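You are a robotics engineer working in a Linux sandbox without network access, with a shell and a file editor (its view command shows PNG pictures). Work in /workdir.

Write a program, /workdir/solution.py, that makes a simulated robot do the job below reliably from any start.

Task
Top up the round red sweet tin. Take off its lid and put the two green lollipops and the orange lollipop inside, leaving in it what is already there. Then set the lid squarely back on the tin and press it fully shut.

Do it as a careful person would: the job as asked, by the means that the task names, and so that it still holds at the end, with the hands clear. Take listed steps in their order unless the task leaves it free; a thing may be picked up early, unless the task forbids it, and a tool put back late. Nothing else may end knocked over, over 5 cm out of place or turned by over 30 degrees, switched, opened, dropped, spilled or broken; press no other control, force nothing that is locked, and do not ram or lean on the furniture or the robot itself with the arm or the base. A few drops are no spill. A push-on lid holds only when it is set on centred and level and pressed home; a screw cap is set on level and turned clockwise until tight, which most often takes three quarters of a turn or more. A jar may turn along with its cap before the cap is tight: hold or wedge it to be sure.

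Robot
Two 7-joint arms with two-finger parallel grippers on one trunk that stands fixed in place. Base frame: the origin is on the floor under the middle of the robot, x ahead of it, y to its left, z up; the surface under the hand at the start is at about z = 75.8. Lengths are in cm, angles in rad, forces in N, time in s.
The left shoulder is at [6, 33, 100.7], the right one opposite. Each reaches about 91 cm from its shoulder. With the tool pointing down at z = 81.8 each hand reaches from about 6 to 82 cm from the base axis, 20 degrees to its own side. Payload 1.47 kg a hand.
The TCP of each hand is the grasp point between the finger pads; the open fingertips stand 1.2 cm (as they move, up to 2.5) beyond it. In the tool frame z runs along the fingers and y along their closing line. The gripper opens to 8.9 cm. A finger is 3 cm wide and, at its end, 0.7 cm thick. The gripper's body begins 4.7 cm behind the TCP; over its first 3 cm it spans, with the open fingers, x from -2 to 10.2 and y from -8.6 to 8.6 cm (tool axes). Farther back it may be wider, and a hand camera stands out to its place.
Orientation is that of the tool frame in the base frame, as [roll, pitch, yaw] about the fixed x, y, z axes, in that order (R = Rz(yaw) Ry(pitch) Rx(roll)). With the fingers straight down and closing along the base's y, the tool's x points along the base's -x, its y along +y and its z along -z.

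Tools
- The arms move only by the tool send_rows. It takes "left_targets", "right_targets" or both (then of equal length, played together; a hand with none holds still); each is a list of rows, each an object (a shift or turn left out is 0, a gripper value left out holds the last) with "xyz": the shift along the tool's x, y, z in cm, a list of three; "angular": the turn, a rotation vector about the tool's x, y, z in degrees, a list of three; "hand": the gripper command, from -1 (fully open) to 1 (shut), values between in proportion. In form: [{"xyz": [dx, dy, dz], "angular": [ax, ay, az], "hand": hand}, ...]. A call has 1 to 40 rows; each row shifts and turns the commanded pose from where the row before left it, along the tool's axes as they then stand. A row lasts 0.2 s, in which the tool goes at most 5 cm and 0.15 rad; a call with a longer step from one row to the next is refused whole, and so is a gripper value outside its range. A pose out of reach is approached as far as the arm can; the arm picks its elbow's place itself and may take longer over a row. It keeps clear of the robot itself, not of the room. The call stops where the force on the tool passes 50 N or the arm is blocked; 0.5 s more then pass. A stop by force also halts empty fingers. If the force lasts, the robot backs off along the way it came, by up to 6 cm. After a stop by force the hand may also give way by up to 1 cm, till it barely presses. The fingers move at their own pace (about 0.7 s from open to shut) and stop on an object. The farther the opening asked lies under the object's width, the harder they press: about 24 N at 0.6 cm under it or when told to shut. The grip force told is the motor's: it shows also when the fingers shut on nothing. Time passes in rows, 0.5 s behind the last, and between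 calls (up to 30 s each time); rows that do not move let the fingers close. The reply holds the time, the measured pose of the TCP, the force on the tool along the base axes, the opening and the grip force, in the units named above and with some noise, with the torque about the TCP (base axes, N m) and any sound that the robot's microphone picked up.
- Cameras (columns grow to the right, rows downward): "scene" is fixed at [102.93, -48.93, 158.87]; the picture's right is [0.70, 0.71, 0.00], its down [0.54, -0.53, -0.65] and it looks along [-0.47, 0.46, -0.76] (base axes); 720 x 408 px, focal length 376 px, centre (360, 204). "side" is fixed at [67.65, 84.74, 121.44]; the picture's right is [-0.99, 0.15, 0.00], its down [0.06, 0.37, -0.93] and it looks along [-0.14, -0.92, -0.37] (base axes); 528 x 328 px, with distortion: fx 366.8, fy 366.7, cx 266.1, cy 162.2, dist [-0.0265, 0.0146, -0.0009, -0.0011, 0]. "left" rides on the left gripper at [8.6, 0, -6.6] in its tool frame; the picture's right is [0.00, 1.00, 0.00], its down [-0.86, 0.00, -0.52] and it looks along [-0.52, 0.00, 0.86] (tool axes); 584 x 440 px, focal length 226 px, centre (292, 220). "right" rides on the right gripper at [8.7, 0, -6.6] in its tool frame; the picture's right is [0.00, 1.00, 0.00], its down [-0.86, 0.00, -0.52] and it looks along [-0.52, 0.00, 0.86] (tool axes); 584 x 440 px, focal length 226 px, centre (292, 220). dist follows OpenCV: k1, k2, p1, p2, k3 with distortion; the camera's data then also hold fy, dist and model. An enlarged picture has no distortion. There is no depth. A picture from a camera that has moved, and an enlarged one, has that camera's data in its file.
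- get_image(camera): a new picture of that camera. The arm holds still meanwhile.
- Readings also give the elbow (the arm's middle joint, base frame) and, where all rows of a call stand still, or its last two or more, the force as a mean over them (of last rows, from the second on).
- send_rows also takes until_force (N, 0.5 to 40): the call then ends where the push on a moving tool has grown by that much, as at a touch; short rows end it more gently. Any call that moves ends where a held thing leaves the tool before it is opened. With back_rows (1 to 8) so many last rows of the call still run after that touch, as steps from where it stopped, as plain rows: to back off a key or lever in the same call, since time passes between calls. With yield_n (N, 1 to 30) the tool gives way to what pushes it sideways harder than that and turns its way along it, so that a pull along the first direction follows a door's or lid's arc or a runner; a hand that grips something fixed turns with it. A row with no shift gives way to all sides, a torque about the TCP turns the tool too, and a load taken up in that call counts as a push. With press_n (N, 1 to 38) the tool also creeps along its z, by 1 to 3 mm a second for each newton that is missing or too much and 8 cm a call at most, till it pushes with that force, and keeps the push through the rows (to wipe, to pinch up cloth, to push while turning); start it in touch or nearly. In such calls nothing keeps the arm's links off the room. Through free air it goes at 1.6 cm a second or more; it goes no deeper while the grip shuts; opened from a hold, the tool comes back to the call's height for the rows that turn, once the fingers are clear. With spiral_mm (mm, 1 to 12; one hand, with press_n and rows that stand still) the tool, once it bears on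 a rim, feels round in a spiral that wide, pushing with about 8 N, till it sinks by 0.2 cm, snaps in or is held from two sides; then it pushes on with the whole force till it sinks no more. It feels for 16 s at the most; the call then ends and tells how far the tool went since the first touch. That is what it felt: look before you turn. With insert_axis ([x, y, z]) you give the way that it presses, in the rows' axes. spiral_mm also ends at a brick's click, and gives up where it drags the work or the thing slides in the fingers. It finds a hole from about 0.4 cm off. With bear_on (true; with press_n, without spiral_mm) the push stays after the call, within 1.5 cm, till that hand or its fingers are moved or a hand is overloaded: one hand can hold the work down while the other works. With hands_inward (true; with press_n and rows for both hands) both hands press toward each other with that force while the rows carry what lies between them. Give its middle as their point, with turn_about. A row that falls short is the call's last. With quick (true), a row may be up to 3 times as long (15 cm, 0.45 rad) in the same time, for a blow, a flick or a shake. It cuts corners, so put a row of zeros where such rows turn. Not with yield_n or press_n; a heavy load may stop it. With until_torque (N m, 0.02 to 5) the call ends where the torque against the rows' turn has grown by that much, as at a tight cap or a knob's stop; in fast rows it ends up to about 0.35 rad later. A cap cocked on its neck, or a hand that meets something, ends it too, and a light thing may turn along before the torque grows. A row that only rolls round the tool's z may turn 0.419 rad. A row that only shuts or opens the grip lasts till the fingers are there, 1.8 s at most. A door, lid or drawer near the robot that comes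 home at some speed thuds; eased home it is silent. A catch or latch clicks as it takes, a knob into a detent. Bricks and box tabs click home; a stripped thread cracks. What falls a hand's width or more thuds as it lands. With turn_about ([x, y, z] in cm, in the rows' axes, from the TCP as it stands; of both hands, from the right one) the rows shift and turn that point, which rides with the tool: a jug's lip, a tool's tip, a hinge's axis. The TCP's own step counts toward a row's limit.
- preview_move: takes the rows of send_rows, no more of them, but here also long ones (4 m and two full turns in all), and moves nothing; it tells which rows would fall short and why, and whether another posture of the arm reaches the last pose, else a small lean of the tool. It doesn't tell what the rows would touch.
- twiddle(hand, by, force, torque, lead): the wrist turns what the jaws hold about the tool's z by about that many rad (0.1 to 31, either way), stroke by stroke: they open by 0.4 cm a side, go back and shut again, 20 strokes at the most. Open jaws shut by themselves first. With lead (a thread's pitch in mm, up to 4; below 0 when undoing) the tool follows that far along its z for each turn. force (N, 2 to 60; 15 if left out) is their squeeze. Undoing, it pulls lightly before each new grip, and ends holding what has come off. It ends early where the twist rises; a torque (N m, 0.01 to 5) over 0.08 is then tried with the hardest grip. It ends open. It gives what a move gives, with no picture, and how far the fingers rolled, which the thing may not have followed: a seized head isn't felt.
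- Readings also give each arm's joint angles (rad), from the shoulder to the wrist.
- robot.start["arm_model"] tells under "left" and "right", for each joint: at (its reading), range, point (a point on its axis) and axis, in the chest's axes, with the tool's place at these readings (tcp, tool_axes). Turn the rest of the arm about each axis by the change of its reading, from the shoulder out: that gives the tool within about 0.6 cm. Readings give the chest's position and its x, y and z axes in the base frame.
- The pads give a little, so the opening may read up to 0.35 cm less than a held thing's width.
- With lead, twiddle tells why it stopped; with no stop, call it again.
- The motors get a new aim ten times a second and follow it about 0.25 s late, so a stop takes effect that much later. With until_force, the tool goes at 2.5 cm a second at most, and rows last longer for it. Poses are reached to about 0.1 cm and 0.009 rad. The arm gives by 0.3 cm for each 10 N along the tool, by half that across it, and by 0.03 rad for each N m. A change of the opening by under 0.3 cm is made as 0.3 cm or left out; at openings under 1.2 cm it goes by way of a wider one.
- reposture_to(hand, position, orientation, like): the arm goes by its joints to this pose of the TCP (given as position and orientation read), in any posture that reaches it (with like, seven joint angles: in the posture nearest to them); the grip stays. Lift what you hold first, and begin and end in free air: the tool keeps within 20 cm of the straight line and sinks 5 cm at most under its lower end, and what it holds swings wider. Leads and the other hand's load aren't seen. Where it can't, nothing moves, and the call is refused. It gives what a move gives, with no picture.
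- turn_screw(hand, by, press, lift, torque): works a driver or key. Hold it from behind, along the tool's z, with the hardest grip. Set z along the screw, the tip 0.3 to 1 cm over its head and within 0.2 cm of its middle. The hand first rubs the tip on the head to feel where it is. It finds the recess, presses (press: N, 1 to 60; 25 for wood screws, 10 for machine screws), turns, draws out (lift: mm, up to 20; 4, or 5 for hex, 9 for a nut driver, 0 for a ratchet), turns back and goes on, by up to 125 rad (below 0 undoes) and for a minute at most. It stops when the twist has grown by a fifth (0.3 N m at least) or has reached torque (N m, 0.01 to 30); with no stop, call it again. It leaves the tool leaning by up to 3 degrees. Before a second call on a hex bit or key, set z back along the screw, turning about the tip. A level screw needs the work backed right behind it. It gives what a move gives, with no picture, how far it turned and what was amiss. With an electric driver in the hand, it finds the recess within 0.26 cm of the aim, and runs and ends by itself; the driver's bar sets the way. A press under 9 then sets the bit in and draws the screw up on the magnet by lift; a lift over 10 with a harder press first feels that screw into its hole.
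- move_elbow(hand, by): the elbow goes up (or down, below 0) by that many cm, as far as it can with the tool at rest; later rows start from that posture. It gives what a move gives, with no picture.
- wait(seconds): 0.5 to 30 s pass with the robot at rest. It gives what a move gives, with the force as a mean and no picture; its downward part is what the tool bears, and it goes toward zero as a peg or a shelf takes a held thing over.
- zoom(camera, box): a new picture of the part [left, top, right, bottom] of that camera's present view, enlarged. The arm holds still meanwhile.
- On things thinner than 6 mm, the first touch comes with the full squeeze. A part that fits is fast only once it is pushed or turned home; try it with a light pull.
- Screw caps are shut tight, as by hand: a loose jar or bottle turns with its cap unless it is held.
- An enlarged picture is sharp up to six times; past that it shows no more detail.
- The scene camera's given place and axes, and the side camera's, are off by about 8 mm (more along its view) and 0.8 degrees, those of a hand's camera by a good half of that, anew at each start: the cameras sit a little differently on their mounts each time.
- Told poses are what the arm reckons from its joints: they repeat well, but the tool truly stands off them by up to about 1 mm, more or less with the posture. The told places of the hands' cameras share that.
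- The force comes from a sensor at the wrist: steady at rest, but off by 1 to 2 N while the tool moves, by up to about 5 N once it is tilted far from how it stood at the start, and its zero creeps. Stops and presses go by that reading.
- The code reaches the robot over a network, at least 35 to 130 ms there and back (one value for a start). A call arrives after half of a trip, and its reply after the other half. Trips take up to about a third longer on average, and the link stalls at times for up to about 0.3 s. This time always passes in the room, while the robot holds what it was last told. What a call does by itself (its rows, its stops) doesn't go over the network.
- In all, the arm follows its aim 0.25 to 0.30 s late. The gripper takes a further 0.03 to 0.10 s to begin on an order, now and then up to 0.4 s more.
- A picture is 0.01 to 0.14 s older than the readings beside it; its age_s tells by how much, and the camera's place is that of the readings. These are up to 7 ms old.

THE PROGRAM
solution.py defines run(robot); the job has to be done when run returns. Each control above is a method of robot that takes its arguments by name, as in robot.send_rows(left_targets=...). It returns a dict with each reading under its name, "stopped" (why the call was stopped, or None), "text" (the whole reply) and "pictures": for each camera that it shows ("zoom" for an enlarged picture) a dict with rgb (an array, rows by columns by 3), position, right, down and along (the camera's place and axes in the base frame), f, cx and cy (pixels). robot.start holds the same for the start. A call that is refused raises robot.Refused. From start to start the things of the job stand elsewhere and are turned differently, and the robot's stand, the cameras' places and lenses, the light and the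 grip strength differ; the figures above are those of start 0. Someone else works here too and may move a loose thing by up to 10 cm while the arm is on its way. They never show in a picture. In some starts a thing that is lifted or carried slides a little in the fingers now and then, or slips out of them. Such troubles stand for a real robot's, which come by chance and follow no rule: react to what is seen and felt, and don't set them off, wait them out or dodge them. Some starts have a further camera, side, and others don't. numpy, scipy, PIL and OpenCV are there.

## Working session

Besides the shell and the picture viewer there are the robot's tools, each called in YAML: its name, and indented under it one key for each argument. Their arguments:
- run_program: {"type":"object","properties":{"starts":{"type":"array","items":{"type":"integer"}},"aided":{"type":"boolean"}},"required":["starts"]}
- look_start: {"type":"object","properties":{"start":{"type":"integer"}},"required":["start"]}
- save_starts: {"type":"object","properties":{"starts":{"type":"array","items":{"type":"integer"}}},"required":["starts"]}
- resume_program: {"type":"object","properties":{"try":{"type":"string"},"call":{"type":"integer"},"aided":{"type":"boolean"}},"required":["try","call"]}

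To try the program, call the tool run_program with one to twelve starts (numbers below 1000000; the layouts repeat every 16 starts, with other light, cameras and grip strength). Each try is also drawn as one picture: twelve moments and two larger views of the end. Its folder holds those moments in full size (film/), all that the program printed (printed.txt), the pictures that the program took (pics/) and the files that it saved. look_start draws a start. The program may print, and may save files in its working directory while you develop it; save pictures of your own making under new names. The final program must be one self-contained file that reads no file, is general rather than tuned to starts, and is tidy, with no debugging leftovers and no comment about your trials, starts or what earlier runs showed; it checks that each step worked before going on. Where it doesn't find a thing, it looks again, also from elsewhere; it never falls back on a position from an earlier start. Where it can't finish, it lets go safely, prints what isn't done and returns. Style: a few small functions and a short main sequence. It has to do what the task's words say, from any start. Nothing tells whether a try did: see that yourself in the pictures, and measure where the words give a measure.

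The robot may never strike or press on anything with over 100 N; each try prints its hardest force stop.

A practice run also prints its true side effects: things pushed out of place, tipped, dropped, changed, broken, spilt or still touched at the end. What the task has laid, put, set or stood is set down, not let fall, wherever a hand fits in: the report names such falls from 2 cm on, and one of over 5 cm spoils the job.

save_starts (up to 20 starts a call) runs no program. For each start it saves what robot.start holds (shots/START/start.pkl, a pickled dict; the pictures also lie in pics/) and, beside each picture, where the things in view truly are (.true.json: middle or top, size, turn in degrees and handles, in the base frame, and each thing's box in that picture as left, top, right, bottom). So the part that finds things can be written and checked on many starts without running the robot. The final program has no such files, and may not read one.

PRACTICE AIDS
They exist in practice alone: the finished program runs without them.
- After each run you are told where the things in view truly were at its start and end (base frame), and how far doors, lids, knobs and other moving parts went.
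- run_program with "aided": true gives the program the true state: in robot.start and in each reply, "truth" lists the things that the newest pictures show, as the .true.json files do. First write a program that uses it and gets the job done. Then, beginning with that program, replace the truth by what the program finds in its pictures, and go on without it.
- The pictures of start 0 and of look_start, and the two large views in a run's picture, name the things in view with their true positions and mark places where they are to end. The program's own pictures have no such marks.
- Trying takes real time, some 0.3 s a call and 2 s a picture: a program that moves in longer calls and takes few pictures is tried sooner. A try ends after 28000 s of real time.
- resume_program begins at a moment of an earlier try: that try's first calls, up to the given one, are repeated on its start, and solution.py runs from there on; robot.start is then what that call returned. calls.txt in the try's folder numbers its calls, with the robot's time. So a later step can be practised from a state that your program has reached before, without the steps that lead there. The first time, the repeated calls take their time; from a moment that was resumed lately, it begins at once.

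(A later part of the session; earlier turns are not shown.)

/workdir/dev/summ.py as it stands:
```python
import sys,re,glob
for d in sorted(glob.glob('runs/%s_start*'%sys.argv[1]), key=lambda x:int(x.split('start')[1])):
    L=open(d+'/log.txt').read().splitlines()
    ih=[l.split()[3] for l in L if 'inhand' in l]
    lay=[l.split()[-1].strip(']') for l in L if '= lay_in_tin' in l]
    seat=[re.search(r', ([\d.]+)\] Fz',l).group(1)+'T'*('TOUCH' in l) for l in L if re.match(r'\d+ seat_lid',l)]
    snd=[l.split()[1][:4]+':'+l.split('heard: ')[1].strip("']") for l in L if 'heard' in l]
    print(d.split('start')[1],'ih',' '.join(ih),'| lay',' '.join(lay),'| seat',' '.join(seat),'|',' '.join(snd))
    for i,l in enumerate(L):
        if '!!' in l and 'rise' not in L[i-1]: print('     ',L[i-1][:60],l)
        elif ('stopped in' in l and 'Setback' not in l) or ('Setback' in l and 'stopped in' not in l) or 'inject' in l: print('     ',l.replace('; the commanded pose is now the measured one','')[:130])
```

run_program:
  starts: [41,350,358,325,52,53,55,56,57,58,59,60]

```text
start 41: the program ran to its end; ended at 226 s after 135 calls; force stops 0; side effects: none; picture: runs/021_start41/film.png
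truly, at the start (base frame, cm): sweet tin middle [58.0, 5.0, 80.0], turned -90.0 degrees; lollipop middle [49.6, 28.0, 76.4], turned -178.0 degrees; lollipop middle [65.7, 35.0, 76.4], turned 2.0 degrees; lollipop middle [49.6, -34.5, 76.4], turned 73.0 degrees; lid middle [58.0, 5.0, 84.8], turned -90.0 degrees
truly, at the end (base frame, cm): sweet tin middle [58.1, 5.0, 80.0], turned -90.0 degrees; lollipop middle [57.8, 5.0, 80.8], turned -176.0 degrees; lollipop middle [58.1, 5.2, 81.6], turned -162.0 degrees; lollipop middle [58.2, 5.1, 82.4], turned 169.0 degrees; lollipop gift pack middle [42.2, -65.8, 90.0], turned -5.0 degrees; lollipop gift pack middle [42.2, -65.5, 86.0], turned 180.0 degrees; lollipop gift pack middle [42.2, -65.1, 82.0], turned -10.0 degrees; lollipop gift pack middle [69.2, -61.0, 98.0], turned 10.0 degrees; lid middle [58.1, 5.0, 84.8], turned -91.0 degrees; lollipop gift pack middle [69.2, -61.5, 94.0], turned 178.0 degrees; lollipop gift pack middle [42.2, -65.0, 78.0], turned 180.0 degrees; lollipop gift pack middle [69.2, -62.4, 90.0], turned 5.0 degrees; lollipop gift pack middle [69.2, -62.7, 86.0], turned -170.0 degrees
Done: the lollipops are in and the lid is shut.

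start 350: the program ran to its end; ended at 219 s after 138 calls; force stops 0; side effects: none; picture: runs/021_start350/film.png
truly, at the start (base frame, cm): sweet tin middle [58.0, -5.0, 80.0], turned -90.0 degrees; lollipop middle [43.4, 12.9, 76.4], turned 118.0 degrees; lollipop middle [50.2, 27.6, 76.4], turned 175.0 degrees; lollipop middle [65.4, -42.7, 76.4], turned -115.0 degrees; lid middle [58.0, -5.0, 84.8], turned -90.0 degrees
truly, at the end (base frame, cm): sweet tin middle [58.0, -4.9, 80.0], turned -90.0 degrees; lollipop middle [57.6, -4.7, 80.8], turned -177.0 degrees; lollipop middle [57.6, -5.1, 81.6], turned -177.0 degrees; lollipop middle [57.5, -5.0, 82.4], turned -177.0 degrees; lid middle [58.0, -4.9, 84.8], turned -90.0 degrees; lollipop middle [58.2, -3.7, 80.0], turned 140.0 degrees; lollipop middle [58.3, -6.4, 79.2], turned -135.0 degrees; lollipop middle [57.8, -4.3, 78.4], turned 160.0 degrees; lollipop gift pack middle [42.2, -75.8, 90.0], turned -5.0 degrees; lollipop middle [57.9, -5.8, 77.6], turned -155.0 degrees
Done: the lollipops are in and the lid is shut.

start 358: the program ran to its end; ended at 220 s after 133 calls; force stops 0; side effects: none; picture: runs/021_start358/film.png
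truly, at the start (base frame, cm): sweet tin middle [53.0, 10.0, 80.0], turned -90.0 degrees; lollipop middle [35.4, 21.3, 76.4], turned 97.0 degrees; lollipop middle [80.8, 32.8, 76.4], turned -45.0 degrees; lollipop middle [54.5, -24.2, 76.4], turned 6.0 degrees; lid middle [53.0, 10.0, 84.8], turned -90.0 degrees
truly, at the end (base frame, cm): sweet tin middle [53.1, 10.1, 80.0], turned -90.0 degrees; lollipop middle [52.7, 10.3, 80.8], turned -177.0 degrees; lollipop middle [53.2, 10.5, 81.6], turned -163.0 degrees; lollipop middle [53.2, 10.4, 82.4], turned -177.0 degrees; lollipop gift pack middle [37.2, -60.8, 90.0], turned -5.0 degrees; lollipop gift pack middle [64.2, -56.0, 98.0], turned 10.0 degrees; lollipop gift pack middle [37.2, -60.5, 86.0], turned 180.0 degrees; lollipop gift pack middle [64.2, -56.5, 94.0], turned 178.0 degrees; lid middle [53.1, 10.1, 84.8], turned -90.0 degrees; lollipop gift pack middle [37.2, -60.1, 82.0], turned -10.0 degrees; lollipop gift pack middle [64.2, -57.4, 90.0], turned 5.0 degrees; lollipop gift pack middle [64.2, -57.7, 86.0], turned -170.0 degrees; lollipop gift pack middle [37.2, -60.0, 78.0], turned 180.0 degrees; lollipop gift pack middle [63.4, -57.8, 82.0], turned 170.0 degrees; lollipop gift pack middle [62.8, -58.9, 78.0], turned 180.0 degrees
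Done: the lollipops are in and the lid is shut.

start 325: the program ran to its end; ended at 461 s after 267 calls; force stops 0; side effects: none; picture: runs/021_start325/film.png
truly, at the start (base frame, cm): sweet tin middle [58.0, 0.0, 80.0], turned -90.0 degrees; lollipop middle [45.8, 6.6, 76.4], turned -85.0 degrees; lollipop middle [68.8, 21.6, 76.4], turned -93.0 degrees; lollipop middle [63.5, -32.7, 76.4], turned -20.0 degrees; lid middle [58.0, 0.0, 84.8], turned -90.0 degrees
truly, at the end (base frame, cm): sweet tin middle [58.0, 0.0, 80.0], turned -90.0 degrees; lollipop middle [57.7, 0.1, 81.6], turned -173.0 degrees; tin top [58.0, 0.0, 76.4], turned -90.0 degrees; lollipop middle [58.1, 0.1, 80.8], turned -174.0 degrees; lollipop middle [58.2, 0.2, 82.4], turned 171.0 degrees; lollipop gift pack middle [42.2, -70.8, 90.0], turned -5.0 degrees; lollipop gift pack middle [42.2, -70.5, 86.0], turned 180.0 degrees; lollipop gift pack middle [69.2, -66.0, 98.0], turned 10.0 degrees; lollipop gift pack middle [42.2, -70.1, 82.0], turned -10.0 degrees; lid middle [58.0, 0.0, 84.8], turned -86.0 degrees; lollipop gift pack middle [69.2, -66.5, 94.0], turned 178.0 degrees
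Setback: the lollipop is not in the hand
Setback: stopped in row 6 (left hand): the held thing left the tool; the commanded pose is now the measured one
Setback: the lollipop was missed
Setback: stopped in row 21 (right hand): the held thing left the tool; the commanded pose is now the measured one
Setback: stopped in row 1 (right hand): the held thing left the tool; the commanded pose is now the measured one
Setback: stopped in row 5 (right hand): the held thing left the tool; the commanded pose is now the measured one
Done: the lollipops are in and the lid is shut.

start 52: the program ran to its end; ended at 235 s after 137 calls; force stops 0; side effects: none; picture: runs/021_start52/film.png
truly, at the start (base frame, cm): sweet tin middle [63.0, 5.0, 80.0], turned -90.0 degrees; lollipop middle [51.0, 31.6, 76.4], turned -74.0 degrees; lollipop middle [75.0, 27.5, 76.4], turned 140.0 degrees; lollipop middle [57.7, -34.4, 76.4], turned 61.0 degrees; lid middle [63.0, 5.0, 84.8], turned -90.0 degrees
truly, at the end (base frame, cm): sweet tin middle [63.0, 5.0, 80.0], turned -90.0 degrees; lollipop middle [63.2, 4.9, 81.6], turned -162.0 degrees; lollipop middle [62.6, 5.0, 80.8], turned -178.0 degrees; lollipop middle [63.1, 5.0, 82.4], turned 169.0 degrees; lollipop gift pack middle [47.2, -65.8, 90.0], turned -5.0 degrees; lollipop gift pack middle [47.2, -65.5, 86.0], turned -180.0 degrees; lollipop gift pack middle [47.2, -65.1, 82.0], turned -10.0 degrees; lid middle [63.0, 5.0, 84.8], turned -90.0 degrees; lollipop gift pack middle [47.2, -65.0, 78.0], turned 180.0 degrees; lollipop gift pack middle [74.2, -61.0, 98.0], turned 10.0 degrees; lollipop gift pack middle [74.2, -61.5, 94.0], turned 178.0 degrees
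Done: the lollipops are in and the lid is shut.

start 53: the program ran to its end; ended at 234 s after 133 calls; force stops 0; side effects: none; picture: runs/021_start53/film.png
truly, at the start (base frame, cm): sweet tin middle [58.0, 0.0, 80.0], turned -90.0 degrees; lollipop middle [45.8, 6.7, 76.4], turned -85.0 degrees; lollipop middle [68.8, 21.7, 76.4], turned -93.0 degrees; lollipop middle [63.5, -32.7, 76.4], turned -20.0 degrees; lid middle [58.0, 0.0, 84.8], turned -90.0 degrees
truly, at the end (base frame, cm): sweet tin middle [58.0, -0.1, 80.0], turned -90.0 degrees; lollipop middle [57.5, -0.1, 81.6], turned -177.0 degrees; lollipop middle [57.9, -0.3, 80.8], turned -177.0 degrees; lollipop middle [58.0, 0.1, 82.4], turned 169.0 degrees; lollipop gift pack middle [42.2, -70.8, 90.0], turned -5.0 degrees; lollipop gift pack middle [42.2, -70.5, 86.0], turned -180.0 degrees; lollipop gift pack middle [69.2, -66.0, 98.0], turned 10.0 degrees; lollipop gift pack middle [42.2, -70.1, 82.0], turned -10.0 degrees; lid middle [58.0, -0.1, 84.8], turned -90.0 degrees; lollipop gift pack middle [69.2, -66.5, 94.0], turned 178.0 degrees
Done: the lollipops are in and the lid is shut.

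start 55: the program ran to its end; ended at 222 s after 135 calls; force stops 0; side effects: none; picture: runs/021_start55/film.png
truly, at the start (base frame, cm): sweet tin middle [58.0, 5.0, 80.0], turned -90.0 degrees; lollipop middle [41.5, 15.4, 76.4], turned -176.0 degrees; lollipop middle [71.3, 28.1, 76.4], turned 156.0 degrees; lollipop middle [47.1, -23.4, 76.4], turned -48.0 degrees; lid middle [58.0, 5.0, 84.8], turned -90.0 degrees
truly, at the end (base frame, cm): sweet tin middle [58.0, 5.0, 80.0], turned -90.0 degrees; lollipop middle [57.8, 5.0, 80.8], turned -176.0 degrees; lollipop middle [57.7, 5.2, 81.6], turned -176.0 degrees; lollipop middle [57.7, 4.9, 82.4], turned -177.0 degrees; lollipop gift pack middle [42.2, -65.8, 90.0], turned -5.0 degrees; lollipop gift pack middle [42.2, -65.5, 86.0], turned 180.0 degrees; lollipop gift pack middle [42.2, -65.1, 82.0], turned -10.0 degrees; lollipop gift pack middle [69.2, -61.0, 98.0], turned 10.0 degrees; lid middle [58.0, 5.0, 84.8], turned -90.0 degrees; lollipop gift pack middle [69.2, -61.5, 94.0], turned 178.0 degrees; lollipop gift pack middle [42.2, -65.0, 78.0], turned 180.0 degrees; lollipop gift pack middle [69.2, -62.4, 90.0], turned 5.0 degrees; lollipop gift pack middle [69.2, -62.7, 86.0], turned -170.0 degrees
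Done: the lollipops are in and the lid is shut.

start 56: the program ran to its end; ended at 227 s after 135 calls; force stops 0; side effects: none; picture: runs/021_start56/film.png
truly, at the start (base frame, cm): sweet tin middle [63.0, -5.0, 80.0], turned -90.0 degrees; lollipop middle [57.9, 29.2, 76.4], turned -21.0 degrees; lollipop middle [81.3, 29.0, 76.4], turned 20.0 degrees; lollipop middle [57.8, -32.4, 76.4], turned 66.0 degrees; lid middle [63.0, -5.0, 84.8], turned -90.0 degrees
truly, at the end (base frame, cm): sweet tin middle [63.0, -4.9, 80.0], turned -90.0 degrees; lollipop middle [63.8, -5.4, 81.6], turned -177.0 degrees; lollipop middle [63.1, -4.5, 80.9], turned -139.0 degrees; lollipop middle [64.0, -5.8, 82.3], turned 169.0 degrees; lid middle [63.0, -4.9, 84.8], turned -90.0 degrees; lollipop gift pack middle [47.2, -75.8, 90.0], turned -5.0 degrees
Done: the lollipops are in and the lid is shut.

start 57: the program ran to its end; ended at 243 s after 137 calls; force stops 0; side effects: none; picture: runs/021_start57/film.png
truly, at the start (base frame, cm): sweet tin middle [58.0, 5.0, 80.0], turned -90.0 degrees; lollipop middle [49.6, 28.0, 76.4], turned -178.0 degrees; lollipop middle [65.7, 35.0, 76.4], turned 2.0 degrees; lollipop middle [49.6, -34.5, 76.4], turned 73.0 degrees; lid middle [58.0, 5.0, 84.8], turned -90.0 degrees
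truly, at the end (base frame, cm): sweet tin middle [58.0, 4.9, 80.0], turned -90.0 degrees; lollipop middle [57.7, 4.7, 81.5], turned -180.0 degrees; lollipop middle [58.2, 4.7, 80.8], turned -165.0 degrees; lollipop middle [57.8, 4.8, 82.3], turned 180.0 degrees; lollipop gift pack middle [42.2, -65.8, 90.0], turned -5.0 degrees; lollipop gift pack middle [42.2, -65.5, 86.0], turned 180.0 degrees; lollipop gift pack middle [42.2, -65.1, 82.0], turned -10.0 degrees; lollipop gift pack middle [69.2, -61.0, 98.0], turned 10.0 degrees; lid middle [58.0, 4.9, 84.8], turned -90.0 degrees; lollipop gift pack middle [69.2, -61.5, 94.0], turned 178.0 degrees; lollipop gift pack middle [42.2, -65.0, 78.0], turned 180.0 degrees; lollipop gift pack middle [69.2, -62.4, 90.0], turned 5.0 degrees; lollipop gift pack middle [69.2, -62.7, 86.0], turned -170.0 degrees
Done: the lollipops are in and the lid is shut.

start 58: the program ran to its end; ended at 262 s after 150 calls; force stops 0; side effects: none; picture: runs/021_start58/film.png
truly, at the start (base frame, cm): sweet tin middle [63.0, -5.0, 80.0], turned -90.0 degrees; lollipop middle [63.9, 11.8, 76.4], turned 30.0 degrees; lollipop middle [79.4, 23.7, 76.4], turned -166.0 degrees; lollipop middle [49.1, -4.7, 76.4], turned -62.0 degrees; lid middle [63.0, -5.0, 84.8], turned -90.0 degrees
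truly, at the end (base frame, cm): sweet tin middle [63.0, -5.0, 80.0], turned -90.0 degrees; lollipop middle [62.7, -5.0, 80.8], turned -174.0 degrees; lollipop middle [62.7, -5.0, 81.6], turned -173.0 degrees; lollipop middle [63.0, -5.2, 82.4], turned -173.0 degrees; lid middle [63.0, -5.0, 84.8], turned -90.0 degrees; lollipop gift pack middle [47.2, -75.8, 90.0], turned -5.0 degrees
Setback: the lollipop was missed
Done: the lollipops are in and the lid is shut.

start 59: the program ran to its end; ended at 267 s after 155 calls; force stops 0; side effects: none; picture: runs/021_start59/film.png
truly, at the start (base frame, cm): sweet tin middle [63.0, 0.0, 80.0], turned -90.0 degrees; lollipop middle [48.2, 2.5, 76.4], turned 52.0 degrees; lollipop middle [66.6, 34.4, 76.4], turned 149.0 degrees; lollipop middle [59.4, -38.1, 76.4], turned 33.0 degrees; lid middle [63.0, 0.0, 84.8], turned -90.0 degrees
truly, at the end (base frame, cm): sweet tin middle [63.0, 0.0, 80.0], turned -90.0 degrees; lollipop middle [62.8, -0.1, 80.8], turned -176.0 degrees; lollipop middle [62.6, -0.1, 81.6], turned -177.0 degrees; lollipop middle [63.2, 0.0, 82.4], turned 169.0 degrees; lollipop gift pack middle [47.2, -70.8, 90.0], turned -5.0 degrees; lollipop gift pack middle [47.2, -70.5, 86.0], turned 180.0 degrees; lollipop gift pack middle [47.2, -70.1, 82.0], turned -10.0 degrees
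Setback: the lollipop was missed
Done: the lollipops are in and the lid is shut.

start 60: the program ran to its end; ended at 223 s after 137 calls; force stops 0; side effects: none; picture: runs/021_start60/film.png
truly, at the start (base frame, cm): sweet tin middle [58.0, 0.0, 80.0], turned -90.0 degrees; lollipop middle [58.3, 15.0, 76.4], turned -35.0 degrees; lollipop middle [70.8, 37.4, 76.4], turned 167.0 degrees; lollipop middle [45.0, -34.8, 76.4], turned -27.0 degrees; lid middle [58.0, 0.0, 84.8], turned -90.0 degrees
truly, at the end (base frame, cm): sweet tin middle [58.0, 0.0, 80.0], turned -90.0 degrees; lollipop middle [57.9, 0.1, 80.8], turned -177.0 degrees; lollipop middle [57.8, 0.0, 81.6], turned -176.0 degrees; lollipop middle [58.0, 0.2, 82.4], turned 168.0 degrees; lollipop gift pack middle [42.2, -70.8, 90.0], turned -5.0 degrees; lollipop gift pack middle [42.2, -70.5, 86.0], turned 180.0 degrees; lollipop gift pack middle [69.2, -66.0, 98.0], turned 10.0 degrees; lollipop gift pack middle [42.2, -70.1, 82.0], turned -10.0 degrees; lid middle [58.0, 0.0, 84.8], turned -90.0 degrees; lollipop gift pack middle [69.2, -66.5, 94.0], turned 178.0 degrees
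Done: the lollipops are in and the lid is shut.
```

```bash
cd /workdir; python3 dev/summ.py 016 | cut -c1-220; head -1 runs/016_start41/log.txt | cut -c1-100
```

```text
head: cannot open 'runs/016_start41/log.txt' for reading: No such file or directory
```

```bash
cd /workdir; python3 dev/summ.py 021 | cut -c1-220; head -1 runs/021_start41/log.txt | cut -c1-100; cp dev/main.py dev/main_v2.py; awk 'NR>55' runs/021_start325/log.txt | grep -v "patches\|find_pile\|^[0-9]* pic\|inhand" | grep -B5 -A9 "Setback" | cut -c1-130
```

```text
41 ih 0.00 -0.01 0.30 0.51 0.32 0.31 | lay 80.82 81.66 82.48 | seat 88.8 | lift:pop pres:snap
52 ih 0.00 0.10 -0.03 0.00 0.09 0.10 | lay 80.8 81.58 82.48 | seat 88.34 | grip:pop pres:snap
53 ih 0.10 0.20 -0.00 0.10 0.13 0.10 | lay 80.86 81.68 82.4 | seat 88.4 | lift:pop pres:snap
55 ih 0.00 0.00 -0.13 -0.20 -0.07 -0.10 | lay 80.84 81.63 82.54 | seat 88.34 | grip:pop pres:snap
56 ih 0.09 0.14 0.19 0.20 0.13 0.12 | lay 80.89 81.71 82.38 | seat 88.39 | grip:pop pres:snap
57 ih 0.29 0.26 -0.11 0.00 -0.07 -0.00 | lay 80.84 81.56 82.34 | seat 88.81 | lift:pop pres:snap
58 ih -0.14 -0.20 -0.18 -0.31 0.18 0.20 | lay 80.8 81.64 82.39 | seat 88.52 | grip:pop pres:snap
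      >>> Setback: the lollipop was missed
59 ih -0.38 -0.41 -0.22 -0.10 0.17 0.00 | lay 80.88 81.67 82.45 | seat 88.5 | lift:pop pres:snap
      >>> Setback: the lollipop was missed
60 ih 0.22 0.19 -0.17 -0.11 0.13 0.29 | lay 80.85 81.61 82.35 | seat 88.41 | grip:pop pres:snap
325 ih 0.09 0.11 -0.20 -0.10 0.19 0.22 0.21 | lay 80.83 81.6 82.45 | seat 88.35 | lift:pop pres:snap
      >>> Setback: the lollipop is not in the hand
      89 pick_up<put_in l [45.65, 8.64, 85.68] Fz -0.1 w 0.0 stopped in row 6 (left hand): the held thing left the tool 
      >>> Setback: the lollipop was missed
      150 hold_over_tin<lay_in_tin r [60.56, -7.6, 86.96] Fz 0.0 w 0.0 stopped in row 21 (right hand): the held thing left the tool 
      221 lift_lid<close_tin r [67.66, -16.36, 84.24] Fz 0.1 w 0.0 stopped in row 1 (right hand): the held thing left the tool 
      238 lift_lid<close_tin r [67.66, -16.33, 91.3] Fz -0.1 w 0.0 stopped in row 5 (right hand): the held thing left the tool 
350 ih -0.26 -0.21 0.01 0.00 -0.18 -0.11 | lay 80.88 81.63 82.42 | seat 89.27T 91.28 88.34 | lift:pop pres:snap
358 ih -0.29 -0.40 0.14 0.03 0.21 0.20 | lay 81.01 81.84 82.38 | seat 88.27 | grip:pop pres:snap
cwd /workdir/runs/021_start41 ['arm_model', 'chest axes', 'chest position', 'left_contact_force', 'l
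   = find_lollipop ([68.9, 23.7, 76.4], -1.62)
48 lower<pick_up l [68.89, 23.7, 78.92] Fz -0.1 w 7.4  
49 lower<pick_up l [68.94, 23.59, 77.73] Fz 0.7 w 7.4 TOUCH 
51 grip<pick_up l [68.87, 23.6, 78.27] Fz 0.3 w 5.6  
   = find_lollipop ([69.03, 23.51, 85.5], -1.63)
>>> Setback: the lollipop is not in the hand
54 grip<let_go l [68.91, 23.61, 87.25] Fz 0.0 w 6.8  
55 rise<let_go l [68.92, 23.59, 91.46] Fz -0.1 w 6.8  
56 grip<look_for_lollipop l [68.94, 23.59, 91.5] Fz 0.0 w 8.87  
57 travel<look_down_on l [62.91, 24.47, 92.45] Fz 0.0 w 8.87  
   = find_lollipop ([69.1, 23.6, 76.4], -1.62)
59 travel<pick_up l [69.11, 23.62, 88.51] Fz -0.2 w 8.87  
60 grip<pick_up l [69.11, 23.62, 88.56] Fz 0.0 w 7.4  
   = find_lollipop ([69.1, 23.6, 76.4], -1.62)
62 lower<pick_up l [69.08, 23.66, 78.94] Fz 0.1 w 7.4  
--
83 grip<pick_up l [45.63, 8.63, 88.49] Fz -0.2 w 7.4  
   = find_lollipop ([45.6, 8.7, 76.4], -1.47)
85 lower<pick_up l [45.54, 8.71, 78.97] Fz 0.3 w 7.4  
86 lower<pick_up l [45.57, 8.64, 77.74] Fz 0.5 w 7.4 TOUCH 
88 grip<pick_up l [45.61, 8.73, 78.21] Fz 0.0 w 5.69  
>>> Setback: stopped in row 6 (left hand): the held thing left the tool; the commanded pose is now the measured one
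90 grip<let_go l [45.64, 8.65, 85.68] Fz -0.2 w 1.21  
91 rise<let_go l [45.59, 8.64, 91.56] Fz 0.0 w 1.21  
92 grip<look_for_lollipop l [45.58, 8.63, 91.53] Fz -0.2 w 8.87  
93 travel<look_down_on l [40.57, 11.82, 92.48] Fz -0.1 w 8.87  
   = find_lollipop ([45.6, 8.6, 76.4], -1.57)
95 travel<pick_up l [45.52, 8.61, 88.48] Fz -0.1 w 8.87  
96 grip<pick_up l [45.54, 8.62, 88.48] Fz -0.2 w 7.4  
   = find_lollipop ([45.7, 8.7, 76.4], -1.57)
98 lower<pick_up l [45.56, 8.62, 78.97] Fz -0.1 w 7.4  
99 lower<pick_up l [45.58, 8.62, 77.74] Fz 0.4 w 7.4 TOUCH 
101 grip<pick_up l [45.58, 8.55, 78.41] Fz 5.3 w 0.0  
>>> Setback: the lollipop was missed
102 grip<let_go l [45.64, 8.57, 78.49] Fz 2.2 w 1.15  
103 rise<let_go l [45.54, 8.65, 91.27] Fz 0.1 w 1.21  
104 grip<look_for_lollipop l [45.56, 8.64, 91.26] Fz 0.2 w 8.87  
105 travel<look_down_on l [40.53, 11.75, 92.57] Fz -0.1 w 8.87  
   = find_lollipop ([44.7, -0.9, 76.4], -1.57)
107 travel<park l [41.92, 34.06, 105.93] Fz 0.0 w 8.87  
108 grip<look_for_lollipop r [42.06, -34.03, 105.93] Fz -0.4 w 8.84  
109 travel<look_down_on r [40.08, -4.7, 92.5] Fz 0.2 w 8.84  
   = find_lollipop ([44.9, -1.0, 76.4], -1.57)
--
144 lower<pick_up r [61.71, -32.1, 79.05] Fz -0.4 w 7.36  
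145 lower<pick_up r [61.76, -32.1, 77.82] Fz 0.4 w 7.4 TOUCH 
147 grip<pick_up r [61.64, -32.15, 78.37] Fz -0.7 w 5.6  
   = find_lollipop ([61.83, -32.05, 85.46], -0.32)
150 hold_over_tin<lay_in_tin r [60.56, -7.6, 86.96] Fz 0.0 w 0.0 stopped in row 21 (right hand): the held thing left the tool; the
>>> Setback: stopped in row 21 (right hand): the held thing left the tool; the commanded pose is now the measured one
151 grip<let_go r [60.53, -7.57, 86.97] Fz -0.3 w 1.21  
152 rise<let_go r [60.59, -7.56, 91.56] Fz 0.0 w 1.21  
153 grip<look_for_lollipop r [60.59, -7.55, 91.54] Fz -0.1 w 8.87  
154 travel<look_down_on r [55.65, -32.26, 92.52] Fz -0.3 w 8.87  
   = find_lollipop None
156 grip<look_for_lollipop r [55.67, -32.2, 92.55] Fz -0.3 w 8.87  
157 travel<look_down_on r [55.78, -32.52, 92.45] Fz -0.3 w 8.87  
   = find_lollipop None
159 grip<look_for_lollipop r [55.78, -32.49, 92.46] Fz -0.2 w 8.87  
--
217 lower<lift_lid r [67.65, -16.39, 81.03] Fz 0.0 w 4.48 TOUCH 
218 lift_lid<close_tin r [67.72, -16.35, 81.35] Fz -0.5 w 4.48  
219 grip<lift_lid r [67.73, -16.35, 81.32] Fz -0.5 w 2.12  
220 lift_lid<close_tin r [67.67, -16.37, 83.9] Fz -0.5 w 2.0  
221 lift_lid<close_tin r [67.66, -16.36, 84.24] Fz 0.1 w 0.0 stopped in row 1 (right hand): the held thing left the tool; the comm
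>>> Setback: stopped in row 1 (right hand): the held thing left the tool; the commanded pose is now the measured one
222 grip<let_go r [67.66, -16.36, 84.22] Fz -0.1 w 1.21  
223 rise<let_go r [67.67, -16.32, 91.53] Fz 0.0 w 1.21  
224 travel<look_down_on r [61.89, -17.96, 94.46] Fz -0.4 w 1.21  
   = find_lid ([67.65, -16.34, 75.85], [0.02, -0.01, 0.0])
   = find_knob [67.65, -16.34, 79.75]
226 travel<look_down_on r [53.14, -3.27, 93.49] Fz -0.3 w 1.21  
   = find_rim [58.13, -0.01, 84.0]
228 travel<look_down_on r [61.88, -17.97, 94.55] Fz 0.3 w 1.21  
   = find_lid ([67.67, -16.36, 75.86], [0.05, -0.02, 0.0])
--
234 lower<lift_lid r [67.63, -16.22, 81.0] Fz 0.2 w 4.48 TOUCH 
235 lift_lid<close_tin r [67.69, -16.33, 81.35] Fz -0.5 w 4.48  
236 grip<lift_lid r [67.69, -16.32, 81.33] Fz -0.3 w 2.12  
237 lift_lid<close_tin r [67.64, -16.39, 83.89] Fz -1.5 w 2.12  
238 lift_lid<close_tin r [67.66, -16.33, 91.3] Fz -0.1 w 0.0 stopped in row 5 (right hand): the held thing left the tool; the comm
>>> Setback: stopped in row 5 (right hand): the held thing left the tool; the commanded pose is now the measured one
239 grip<let_go r [67.66, -16.33, 91.35] Fz 0.1 w 1.21  
240 travel<look_down_on r [61.84, -17.96, 94.44] Fz -0.3 w 1.21  
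   = find_lid ([67.61, -16.36, 75.83], [0.02, -0.01, 0.0])
   = find_knob [67.61, -16.36, 79.73]
242 travel<look_down_on r [53.2, -3.24, 93.49] Fz -0.2 w 1.21  
   = find_rim [58.11, -0.0, 84.0]
244 travel<look_down_on r [61.75, -17.78, 94.49] Fz -0.3 w 1.21  
   = find_lid ([67.6, -16.37, 75.83], [0.03, -0.02, 0.0])
   = find_knob [67.6, -16.32, 79.73]
```

```bash
cd /workdir; ls; ls runs | tail -20; wc -l dev/main.py; cat dev/main.py | sed -n 1,450p
```

```text
dev
pics
runs
shots
solution.py
start0
015_start44
015_start45
015_start46
015_start47
015_start48
015_start49
015_start50
015_start51
021_start325
021_start350
021_start358
021_start41
021_start52
021_start53
021_start55
021_start56
021_start57
021_start58
021_start59
021_start60
875 dev/main.py
"""Top up the round red sweet tin: lid off, three lollipops in, lid on and pressed shut.

Lengths are in cm, angles in rad, forces in N; points are in the base frame.
"""
from collections import namedtuple
from contextlib import suppress
from functools import cached_property
from itertools import combinations, product

import cv2
import numpy as np
from scipy.optimize import least_squares
from scipy.spatial.transform import Rotation

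TABLE = 76.0
RIM, TIN_RADIUS = TABLE + 8.0, 7.3
LID_RINGS = ((7.6, 0.0), (7.6, 1.4), (7.3, 1.8), (6.5, 2.05))  # radius, height over its lower edge
LID_RADIUS, LID_SKIRT, LID_TOP = 7.6, 1.4, 2.7
KNOB_WIDTH, KNOB_HEIGHT = 2.15, 3.9
HEAD_LENGTH, HEAD_WIDTH, HEAD_HEIGHT = 6.4, 5.6, 0.8
STICK_END = 7.5  # from the middle of the head
COLOURS = {"green": (33, 60, 70), "orange": (11, 24, 125), "red": (-7, 3, 80),
           "teal": (88, 103, 110), "wood": (9, 28, 45)}  # first hue, last hue, least saturation
WANTED = ("green", "green", "orange")
OPEN, STRADDLE = 8.9, HEAD_WIDTH + 1.8
SEAT = RIM - LID_SKIRT  # height of the shut lid's lower edge
LID_HANG = 5.3  # from the TCP down to the lower edge of the held lid
HOVER, TRAVEL = RIM + 4.5, RIM + 7.5  # TCP heights at which the fingers pass over the open and the shut tin
UP = np.array([0.0, 0.0, 1.0])

Lid = namedtuple("Lid", "middle tilt")  # the middle of its lower edge, and a rotation vector
Lollipop = namedtuple("Lollipop", "head stick")  # the middle of its head, and the stick's bearing
Grasp = namedtuple("Grasp", "arm position axes")


class Setback(Exception):
    """A step did not work out."""


# ---------------------------------------------------------------- geometry

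def toward(bearing):
    return np.array([np.cos(bearing), np.sin(bearing), 0.0])


def bearing_of(vector):
    return np.arctan2(vector[1], vector[0])


def wrapped(angle):
    return (angle + np.pi) % (2 * np.pi) - np.pi


def apart(a, b):
    """Distance as seen from above."""
    return np.linalg.norm((a - b)[..., :2], axis=-1)


def at_height(point, z):
    return np.array([point[0], point[1], z])


def tool(bearing, lean=0.0):
    """Fingers down, the camera on the side of the bearing, the fingers leaning that way."""
    return Rotation.from_euler("ZXY", [bearing, np.pi, lean])


def finger_length(opening):
    """How far the fingertips stand beyond the TCP; they swing forward as they shut."""
    return np.sqrt(5.5 ** 2 - (opening / 2 - 0.9) ** 2) - 3.0


def tcp_for(point, axes, opening):
    """Where the TCP is when the fingertips stand on the point."""
    across, _, along = axes.as_matrix().T
    return point - along * finger_length(opening) + 1.5 * abs(across[2]) * UP


def clearance(position, axes, opening, drums):
    """The least gap between the gripper and upright drums (middle of the top, radius)."""
    tip, jaw = finger_length(opening), opening / 2
    slices = ((1.5, 1.5, jaw + 0.8, tip), (1.5, 1.5, jaw + 1.5, tip - 3.0),
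              (2.0, 2.0, jaw + 4.2, tip - 5.5), (2.0, 10.2, 4.5, -4.7))
    hull = np.array([(x, y, z) for back, front, half, z in slices
                     for x in np.linspace(-back, front, 5) for y in np.linspace(-half, half, 5)])
    hull = axes.apply(hull) + position
    return min(np.maximum(apart(hull, top) - radius, hull[:, 2] - top[2]).min() for top, radius in drums)


# ---------------------------------------------------------------- seeing

def balanced(rgb):
    """A picture without its colour cast: its lightest parts are made grey."""
    pixels = rgb[::3, ::3].reshape(-1, 3)
    pixels = pixels[pixels.max(axis=1) < 250]
    if len(pixels) < 100:
        return rgb
    white = pixels[pixels.min(axis=1) >= np.percentile(pixels.min(axis=1), 92)].mean(axis=0) + 1
    return np.clip(rgb * (white.mean() / white), 0, 255).astype(np.uint8)


class View:
    """A picture and its camera, corrected by the error of the camera's mount."""

    def __init__(self, picture, mount=np.zeros(6)):
        axes = np.array([picture["right"], picture["down"], picture["along"]]).T
        self.picture = picture
        self.origin = picture["position"] + axes @ mount[:3]
        self.axes = axes @ Rotation.from_rotvec(mount[3:]).as_matrix()
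        self.middle = np.array([picture["cx"], picture["cy"]]) - 0.5

    @cached_property
    def rgb(self):
        return balanced(self.picture["rgb"])

    def project(self, points):
        local = (points - self.origin) @ self.axes
        return local[..., :2] / np.maximum(local[..., 2:], 1e-3) * self.picture["f"] + self.middle

    def on_level(self, pixels, z):
        flat = (pixels - self.middle) / self.picture["f"]
        rays = np.concatenate([flat, np.ones_like(flat[..., :1])], -1) @ self.axes.T
        return self.origin + rays * (z - self.origin[2]) / rays[..., 2:]

    def sample(self, pixels):
        pixels = np.clip(pixels, -10, 5000).astype(np.float32)
        return cv2.remap(self.rgb, pixels[..., 0], pixels[..., 1], cv2.INTER_LINEAR)

    def from_above(self, middle, half, cell):
        """The level square around a point, drawn to scale, and the place of each of its pixels."""
        steps = np.arange(-half, half + cell / 2, cell)
        grid = middle + np.stack([*np.meshgrid(steps, steps), np.zeros((len(steps),) * 2)], -1)
        return self.sample(self.project(grid)), grid

    def covered(self, grid, top, radius):
        """Which places lie behind a level disc."""
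        share = (top[2] - self.origin[2]) / (grid[..., 2:] - self.origin[2])
        return apart(self.origin + share * (grid - self.origin), top) < radius


def painted(image, colour):
    hue, saturation, value = cv2.split(cv2.cvtColor(image, cv2.COLOR_RGB2HSV))
    first, last, least = COLOURS[colour]
    return ((hue.astype(int) - first) % 180 <= last - first) & (saturation >= least) & (value >= 35)


def stencil_grid(half, cell):
    steps = np.arange(-round(half / cell), round(half / cell) + 1) * cell
    return np.meshgrid(steps, steps)


def response(image, stencil):
    return cv2.filter2D(image.astype(np.float32), -1, stencil.astype(np.float32),
                        borderType=cv2.BORDER_CONSTANT)


def peak(score, grid):
    index = np.unravel_index(np.argmax(score), score.shape)
    return score[index], grid[index]


def mount_error(pictures, middle):
    """The shift and turn of a hand camera that make the table's pattern agree in all its pictures."""
    found, pairs = [], []
    for view in map(View, pictures):
        image, grid = view.from_above(middle, 25, 0.1)
        keys, marks = cv2.SIFT_create(1500).detectAndCompute(cv2.cvtColor(image, cv2.COLOR_RGB2GRAY), None)
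        if len(keys) < 20:
            return np.zeros(6)
        places = grid[0, 0] + 0.1 * np.array([(*key.pt, 0) for key in keys])
        found.append((places, view.project(places), marks))
    for i, j in combinations(range(len(found)), 2):
        matches = cv2.BFMatcher(crossCheck=True).match(found[i][2], found[j][2])
        a, b = np.array([(match.queryIdx, match.trainIdx) for match in matches]).T
        near = apart(found[i][0][a], found[j][0][b]) < 2.5
        pairs.append((i, j, found[i][1][a[near]], found[j][1][b[near]]))

    def misfit(mount):
        views = [View(picture, mount) for picture in pictures]
        gaps = [views[i].on_level(a, TABLE) - views[j].on_level(b, TABLE) for i, j, a, b in pairs]
        return np.concatenate([np.vstack(gaps)[:, :2].ravel(), mount * [0.1, 0.1, 0.1, 5, 5, 5]])

    mount = np.zeros(6)
    for scale in (0.3, 0.05):
        mount = least_squares(misfit, mount, loss="cauchy", f_scale=scale).x
    return mount


def edges_near(view, pixels, normals, span):
    """The sharpest change of colour along each normal, within so many pixels."""
    steps = np.arange(-span - 1, span + 1.1, 0.5)
    strips = view.sample(pixels[:, None] + steps[:, None] * normals[:, None]).astype(float)
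    slope = np.linalg.norm(strips[:, 4:] - strips[:, :-4], axis=2)
    steps = steps[2:-2]
    return pixels + steps[np.argmax(slope * np.exp(-0.5 * (steps / span) ** 2), axis=1), None] * normals


def fit_outline(view, rings, guess, slack, spans):
    """Place and tilt of a round body whose outline lies on the picture's edges, and the share that does."""
    circle = np.array([toward(turn) for turn in np.linspace(0, 2 * np.pi, 180, endpoint=False)])
    body = np.vstack([radius * circle + height * UP for radius, height in rings])
    normals = circle[::2, :2]

    def outline(pose):
        pixels = view.project(Rotation.from_rotvec([*pose[3:], 0]).apply(body) + pose[:3])
        return pixels[np.argmax(pixels @ normals.T, axis=0)]

    def misfit(pose, edges):
        return np.concatenate([np.sum((outline(pose) - edges) * normals, 1), (pose - guess) / slack])

    pose = guess
    for span in spans:
        edges = edges_near(view, outline(pose), normals, span)
        pose = least_squares(misfit, pose, loss="cauchy", f_scale=span / 5,
                             x_scale=[1, 1, 1, 0.1, 0.1], args=(edges,)).x
    gaps = np.sum((outline(pose) - edges_near(view, outline(pose), normals, 8)) * normals, 1)
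    return pose, np.mean(np.abs(gaps) < 1.6)


def red_disc(view, near, half):
    """How well and where a red disc of the lid's size shows, for a lid at the height of near."""
    image, grid = view.from_above(near + LID_SKIRT * UP, half, 0.25)
    distance = np.hypot(*stencil_grid(LID_RADIUS + 2, 0.25))
    inside, around = distance < LID_RADIUS, (distance > LID_RADIUS + 0.5) & (distance < LID_RADIUS + 2)
    score, place = peak(response(painted(image, "red"), inside / inside.sum() - 0.5 * around / around.sum()), grid)
    return score, place - LID_SKIRT * UP


def find_lid(view, near, half, heights):
    """The lid near a point, tried at each of these heights."""
    slack = np.array([3, 3, 2, 0.1, 0.1])
    discs = [red_disc(view, at_height(near, z), half) for z in heights]
    fits = [fit_outline(view, LID_RINGS, np.r_[place, 0, 0], slack, (16, 12, 6, 3)) for score, place in discs if score > 0.35]
    pose, share = max(fits, key=lambda fit: fit[1], default=(None, 0))
    return Lid(pose[:3], np.r_[pose[3:], 0]) if share > 0.5 else None


def find_knob(view, lid):
    image, grid = view.from_above(lid.middle + KNOB_HEIGHT * UP, 5, 0.05)
    disc = np.hypot(*stencil_grid(KNOB_WIDTH / 2, 0.05)) < KNOB_WIDTH / 2
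    wood = painted(image, "wood") & (apart(grid, lid.middle) < 4)
    score, place = peak(response(wood, disc / disc.sum()), grid)
    return place if score > 0.4 else None


def find_rim(view, near, half):
    """The middle of the open tin's rim: a circle of edges that all face one point."""
    image, grid = view.from_above(at_height(near, RIM), half, 0.12)
    image = cv2.GaussianBlur(image.astype(np.float32), (0, 0), 0.8)
    slope = np.sum((cv2.Sobel(image, -1, 1, 0) + 1j * cv2.Sobel(image, -1, 0, 1)) ** 2, axis=2)
    slope /= np.abs(slope) + 60 ** 2
    x, y = stencil_grid(TIN_RADIUS + 0.5, 0.12)
    ring = (np.abs(np.hypot(x, y) - TIN_RADIUS) < 0.2) * np.exp(2j * np.arctan2(y, x))
    ring /= np.abs(ring).sum()
    score, place = peak(response(slope.real, ring.real) + response(slope.imag, ring.imag), grid)
    if score < 0.2:
        return None
    pose, share = fit_outline(view, [(TIN_RADIUS, 0)], np.r_[place, 0, 0], np.array([3, 3, 1, 1e-4, 1e-4]), (6, 3))
    return at_height(pose, RIM) if share > 0.45 else None


def find_pile(view, tin):
    """The middle of the wrappers that lie in the tin."""
    image, grid = view.from_above(at_height(tin, (TABLE + RIM) / 2), TIN_RADIUS, 0.1)
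    wrappers = painted(image, "teal") & (apart(grid, tin) < TIN_RADIUS - 1)
    return np.median(grid[wrappers], axis=0) if wrappers.sum() > 300 else tin


def stick_score(view, head, bearing):
    """How much a thin white line shows that runs out of the head along the bearing."""
    along, across = np.meshgrid(np.arange(HEAD_LENGTH / 2 + 0.4, STICK_END - 0.3, 0.1), np.arange(-8, 9) * 0.1)
    best = -np.inf
    for turn in bearing + np.radians([-3, 0, 3]):
        points = head + along[..., None] * toward(turn) + across[..., None] * toward(turn + np.pi / 2)
        white = view.sample(view.project(points)).min(axis=2).astype(float)
        line = np.percentile(white[5:-5], 15, axis=1)
        ridge = np.median(white[5:-5] - np.maximum(white[1:-9], white[9:-1]), axis=1)
        best = max(best, np.max(line + np.minimum(ridge, 25) * 2))
    return best


def find_lollipop(view, colour, near, half, hidden=(), stick=None):
    """The level lollipop of this colour near a point, leaving out what the hidden discs cover."""
    image, grid = view.from_above(near, half, 0.1)
    mask = painted(image, colour)
    for top, radius in hidden:
        mask &= ~view.covered(grid, top, radius)
    x, y = stencil_grid(5.2, 0.1)
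    hits = []
    for turn in np.radians(np.arange(0, 180, 3)) if stick is None else [stick]:
        outside = np.maximum(np.abs(x * np.cos(turn) + y * np.sin(turn)) - HEAD_LENGTH / 2,
                             np.abs(y * np.cos(turn) - x * np.sin(turn)) - HEAD_WIDTH / 2)
        stencil = (outside < 0) - 0.5 * ((outside >= 0) & (outside < 0.6))
        hits.append((*peak(response(mask, stencil / np.sum(outside < 0)), grid), turn))
    score, head, turn = max(hits, key=lambda hit: hit[0])
    if score < 0.35:
        return None
    if stick is None:
        stick = max((turn, turn - np.pi), key=lambda bearing: stick_score(view, head, bearing))
    return Lollipop(head, stick)


def patches(views, colour, hidden):
    """Places on the table where wrappers of this colour seem to lie, the surest first."""
    votes = 0
    disc = np.hypot(*stencil_grid(3.5, 0.4)) < 3.5
    for view in views:
        image, grid = view.from_above(np.array([55, 0, TABLE + HEAD_HEIGHT / 2]), 62, 0.4)
        mask = painted(image, colour) & (np.abs(grid[..., 0] - 57) < 37)
        for top, radius in hidden:
            mask &= ~view.covered(grid, top, radius)
        cover = response(mask, disc / disc.sum())
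        votes = votes + cover * (cover > 0.2)
    places = []
    while votes.max() > 0 and len(places) < 4:
        places.append(peak(votes, grid)[1])
        votes[apart(grid, places[-1]) < 6] = 0
    return places


# ---------------------------------------------------------------- moving

class Arm:
    def __init__(self, robot, name, side):
        self.robot, self.name, self.side = robot, name, side
        self.shoulder = np.array([6.0, 33.0 * side, 100.7])
        self.home = np.array([42.0, 34.0 * side, 106.0])
        self.mount = np.zeros(6)
        self.reply = robot.start
        self.snapped = False  # whether the lid's last sound was that of snapping home

    @property
    def position(self):
        return np.array(self.reply[self.name + "_position"])

    @property
    def axes(self):
        return Rotation.from_euler("xyz", self.reply[self.name + "_orientation"])

    @property
    def opening(self):
        return self.reply[self.name + "_grip_width"]

    @property
    def load(self):
        return -self.reply[self.name + "_contact_force"][2]

    def holds(self, width):
        return abs(self.opening - width) < 0.35 and self.reply[self.name + "_grasp_force"] > 5

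    def heading(self, point):
        return bearing_of(point - self.shoulder)

    def twist(self, position, axes):
        """How far the wrist is turned from its middle, where the camera is on the hand's far side."""
        return wrapped(bearing_of(axes.apply([0, 1, 0])) + np.pi / 2 - self.heading(position))

    def reaches(self, position, axes):
        along = axes.apply(UP)
        wrist = position - 24.7 * along - self.shoulder
        stretch = np.hypot(wrist @ along, np.linalg.norm(np.cross(wrist, along)) - 7.6)
        return stretch < 63.8 and abs(self.twist(position, axes)) < 2.55

    def send(self, rows, **options):
        """Play rows; tells whether they were stopped."""
        for first in range(0, len(rows), 40):
            self.reply = self.robot.send_rows(**{self.name + "_targets": rows[first:first + 40]}, **options)
            for line in self.reply["text"].splitlines():
                if line.startswith("heard") and ("snap" in line or "pop" in line):
                    self.snapped = line.rfind("snap") > line.rfind("pop")
            if self.reply["stopped"]:
                return True
        return False

    def move(self, position, axes=None, step=3.5, **options):
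        """Head straight for a pose, turning the wrist the way that keeps it off its stop."""
        ends = []
        for place, turn in ((self.position, self.axes), (position, self.axes if axes is None else axes)):
            bearing = self.heading(place) + self.twist(place, turn)
            ends.append(np.r_[place, bearing, (tool(bearing).inv() * turn).as_rotvec()])
        way = ends[1] - ends[0]
        count = int(max(np.linalg.norm(way[:3]) / step, (abs(way[3]) + np.linalg.norm(way[4:])) / 0.13)) + 1
        turns = [tool(pose[3]) * Rotation.from_rotvec(pose[4:]) for pose in np.linspace(*ends, count + 1)]
        return self.send([{"xyz": a.inv().apply(way[:3] / count).tolist(),
                           "angular": (a.inv() * b).as_rotvec(degrees=True).tolist()}
                          for a, b in zip(turns, turns[1:])], **options)

    def go(self, position, axes=None, step=3.5):
        """A move that has to arrive."""
        if self.move(position, axes, step) or np.linalg.norm(self.position - position) > 1.5:
            raise Setback(self.reply["stopped"] or f"the {self.name} hand fell short")

    def rise(self, height=TRAVEL):
        for _ in range(3):
            if self.position[2] < height - 0.5:
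                self.move(at_height(self.position, height), step=2.0)

    def travel(self, position, axes):
        self.rise()
        self.go(position, axes)

    def lower(self, position, axes, early=1.0, late=1.0):
        """Sink to a touch that is expected at this pose; tells how far above it the touch came, or None."""
        touched = self.move(position + early * UP, axes, step=0.5, until_force=3)
        touched = touched or self.move(position - late * UP, axes, step=0.15, until_force=3)
        return self.position[2] - position[2] if touched else None

    def pressing(self, force):
        """The options that make a call press straight down."""
        return {"press_n": force, "insert_axis": self.axes.inv().apply(-UP).tolist()}

    def grip(self, opening):
        self.send([{"hand": 1 - 2 * min(opening, OPEN) / OPEN}])

    def look(self):
        return View(self.robot.get_image(camera=self.name)["pictures"][self.name], self.mount)

    def look_down_on(self, point, height=TRAVEL + 1):
        """A picture from above the point, or from as near to that as the arm gets."""
        heading = self.heading(point)
        for back, lean in product(range(6, 80, 2), (0.25, 0.5)):
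            place, axes = at_height(point, height) - back * toward(heading), tool(heading, lean)
            if self.reaches(place, axes):
                self.travel(place, axes)
                break
        return self.look()

    def sweep(self):
        """Pictures of this arm's half of the table, from three sides."""
        pictures = []
        for x, y, z, twist, lean in ((46, 22, 100, -1.3, 0), (64, 24, 105, 0, 0.25), (54, 20, 100, 1.3, 0)):
            place = np.array([x, y * self.side, z])
            self.travel(place, tool(self.heading(place) + twist, lean))
            pictures.append(self.look().picture)
        self.park()
        return pictures

    def unfold(self):
        """Park in the plain elbow-up posture, in which the joints are far from their ends."""
        self.rise(self.home[2] - 4)
        with suppress(self.robot.Refused):
            self.reply = self.robot.reposture_to(hand=self.name, position=self.home.tolist(),
                                                 orientation=tool(0).as_euler("xyz").tolist(),
                                                 like=[0, 0, 0, 1.6, 0, 1.6, 0])

    def park(self):
        if apart(self.position, self.home) > 1:
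            self.travel(self.home, tool(0))

    def let_go(self):
```

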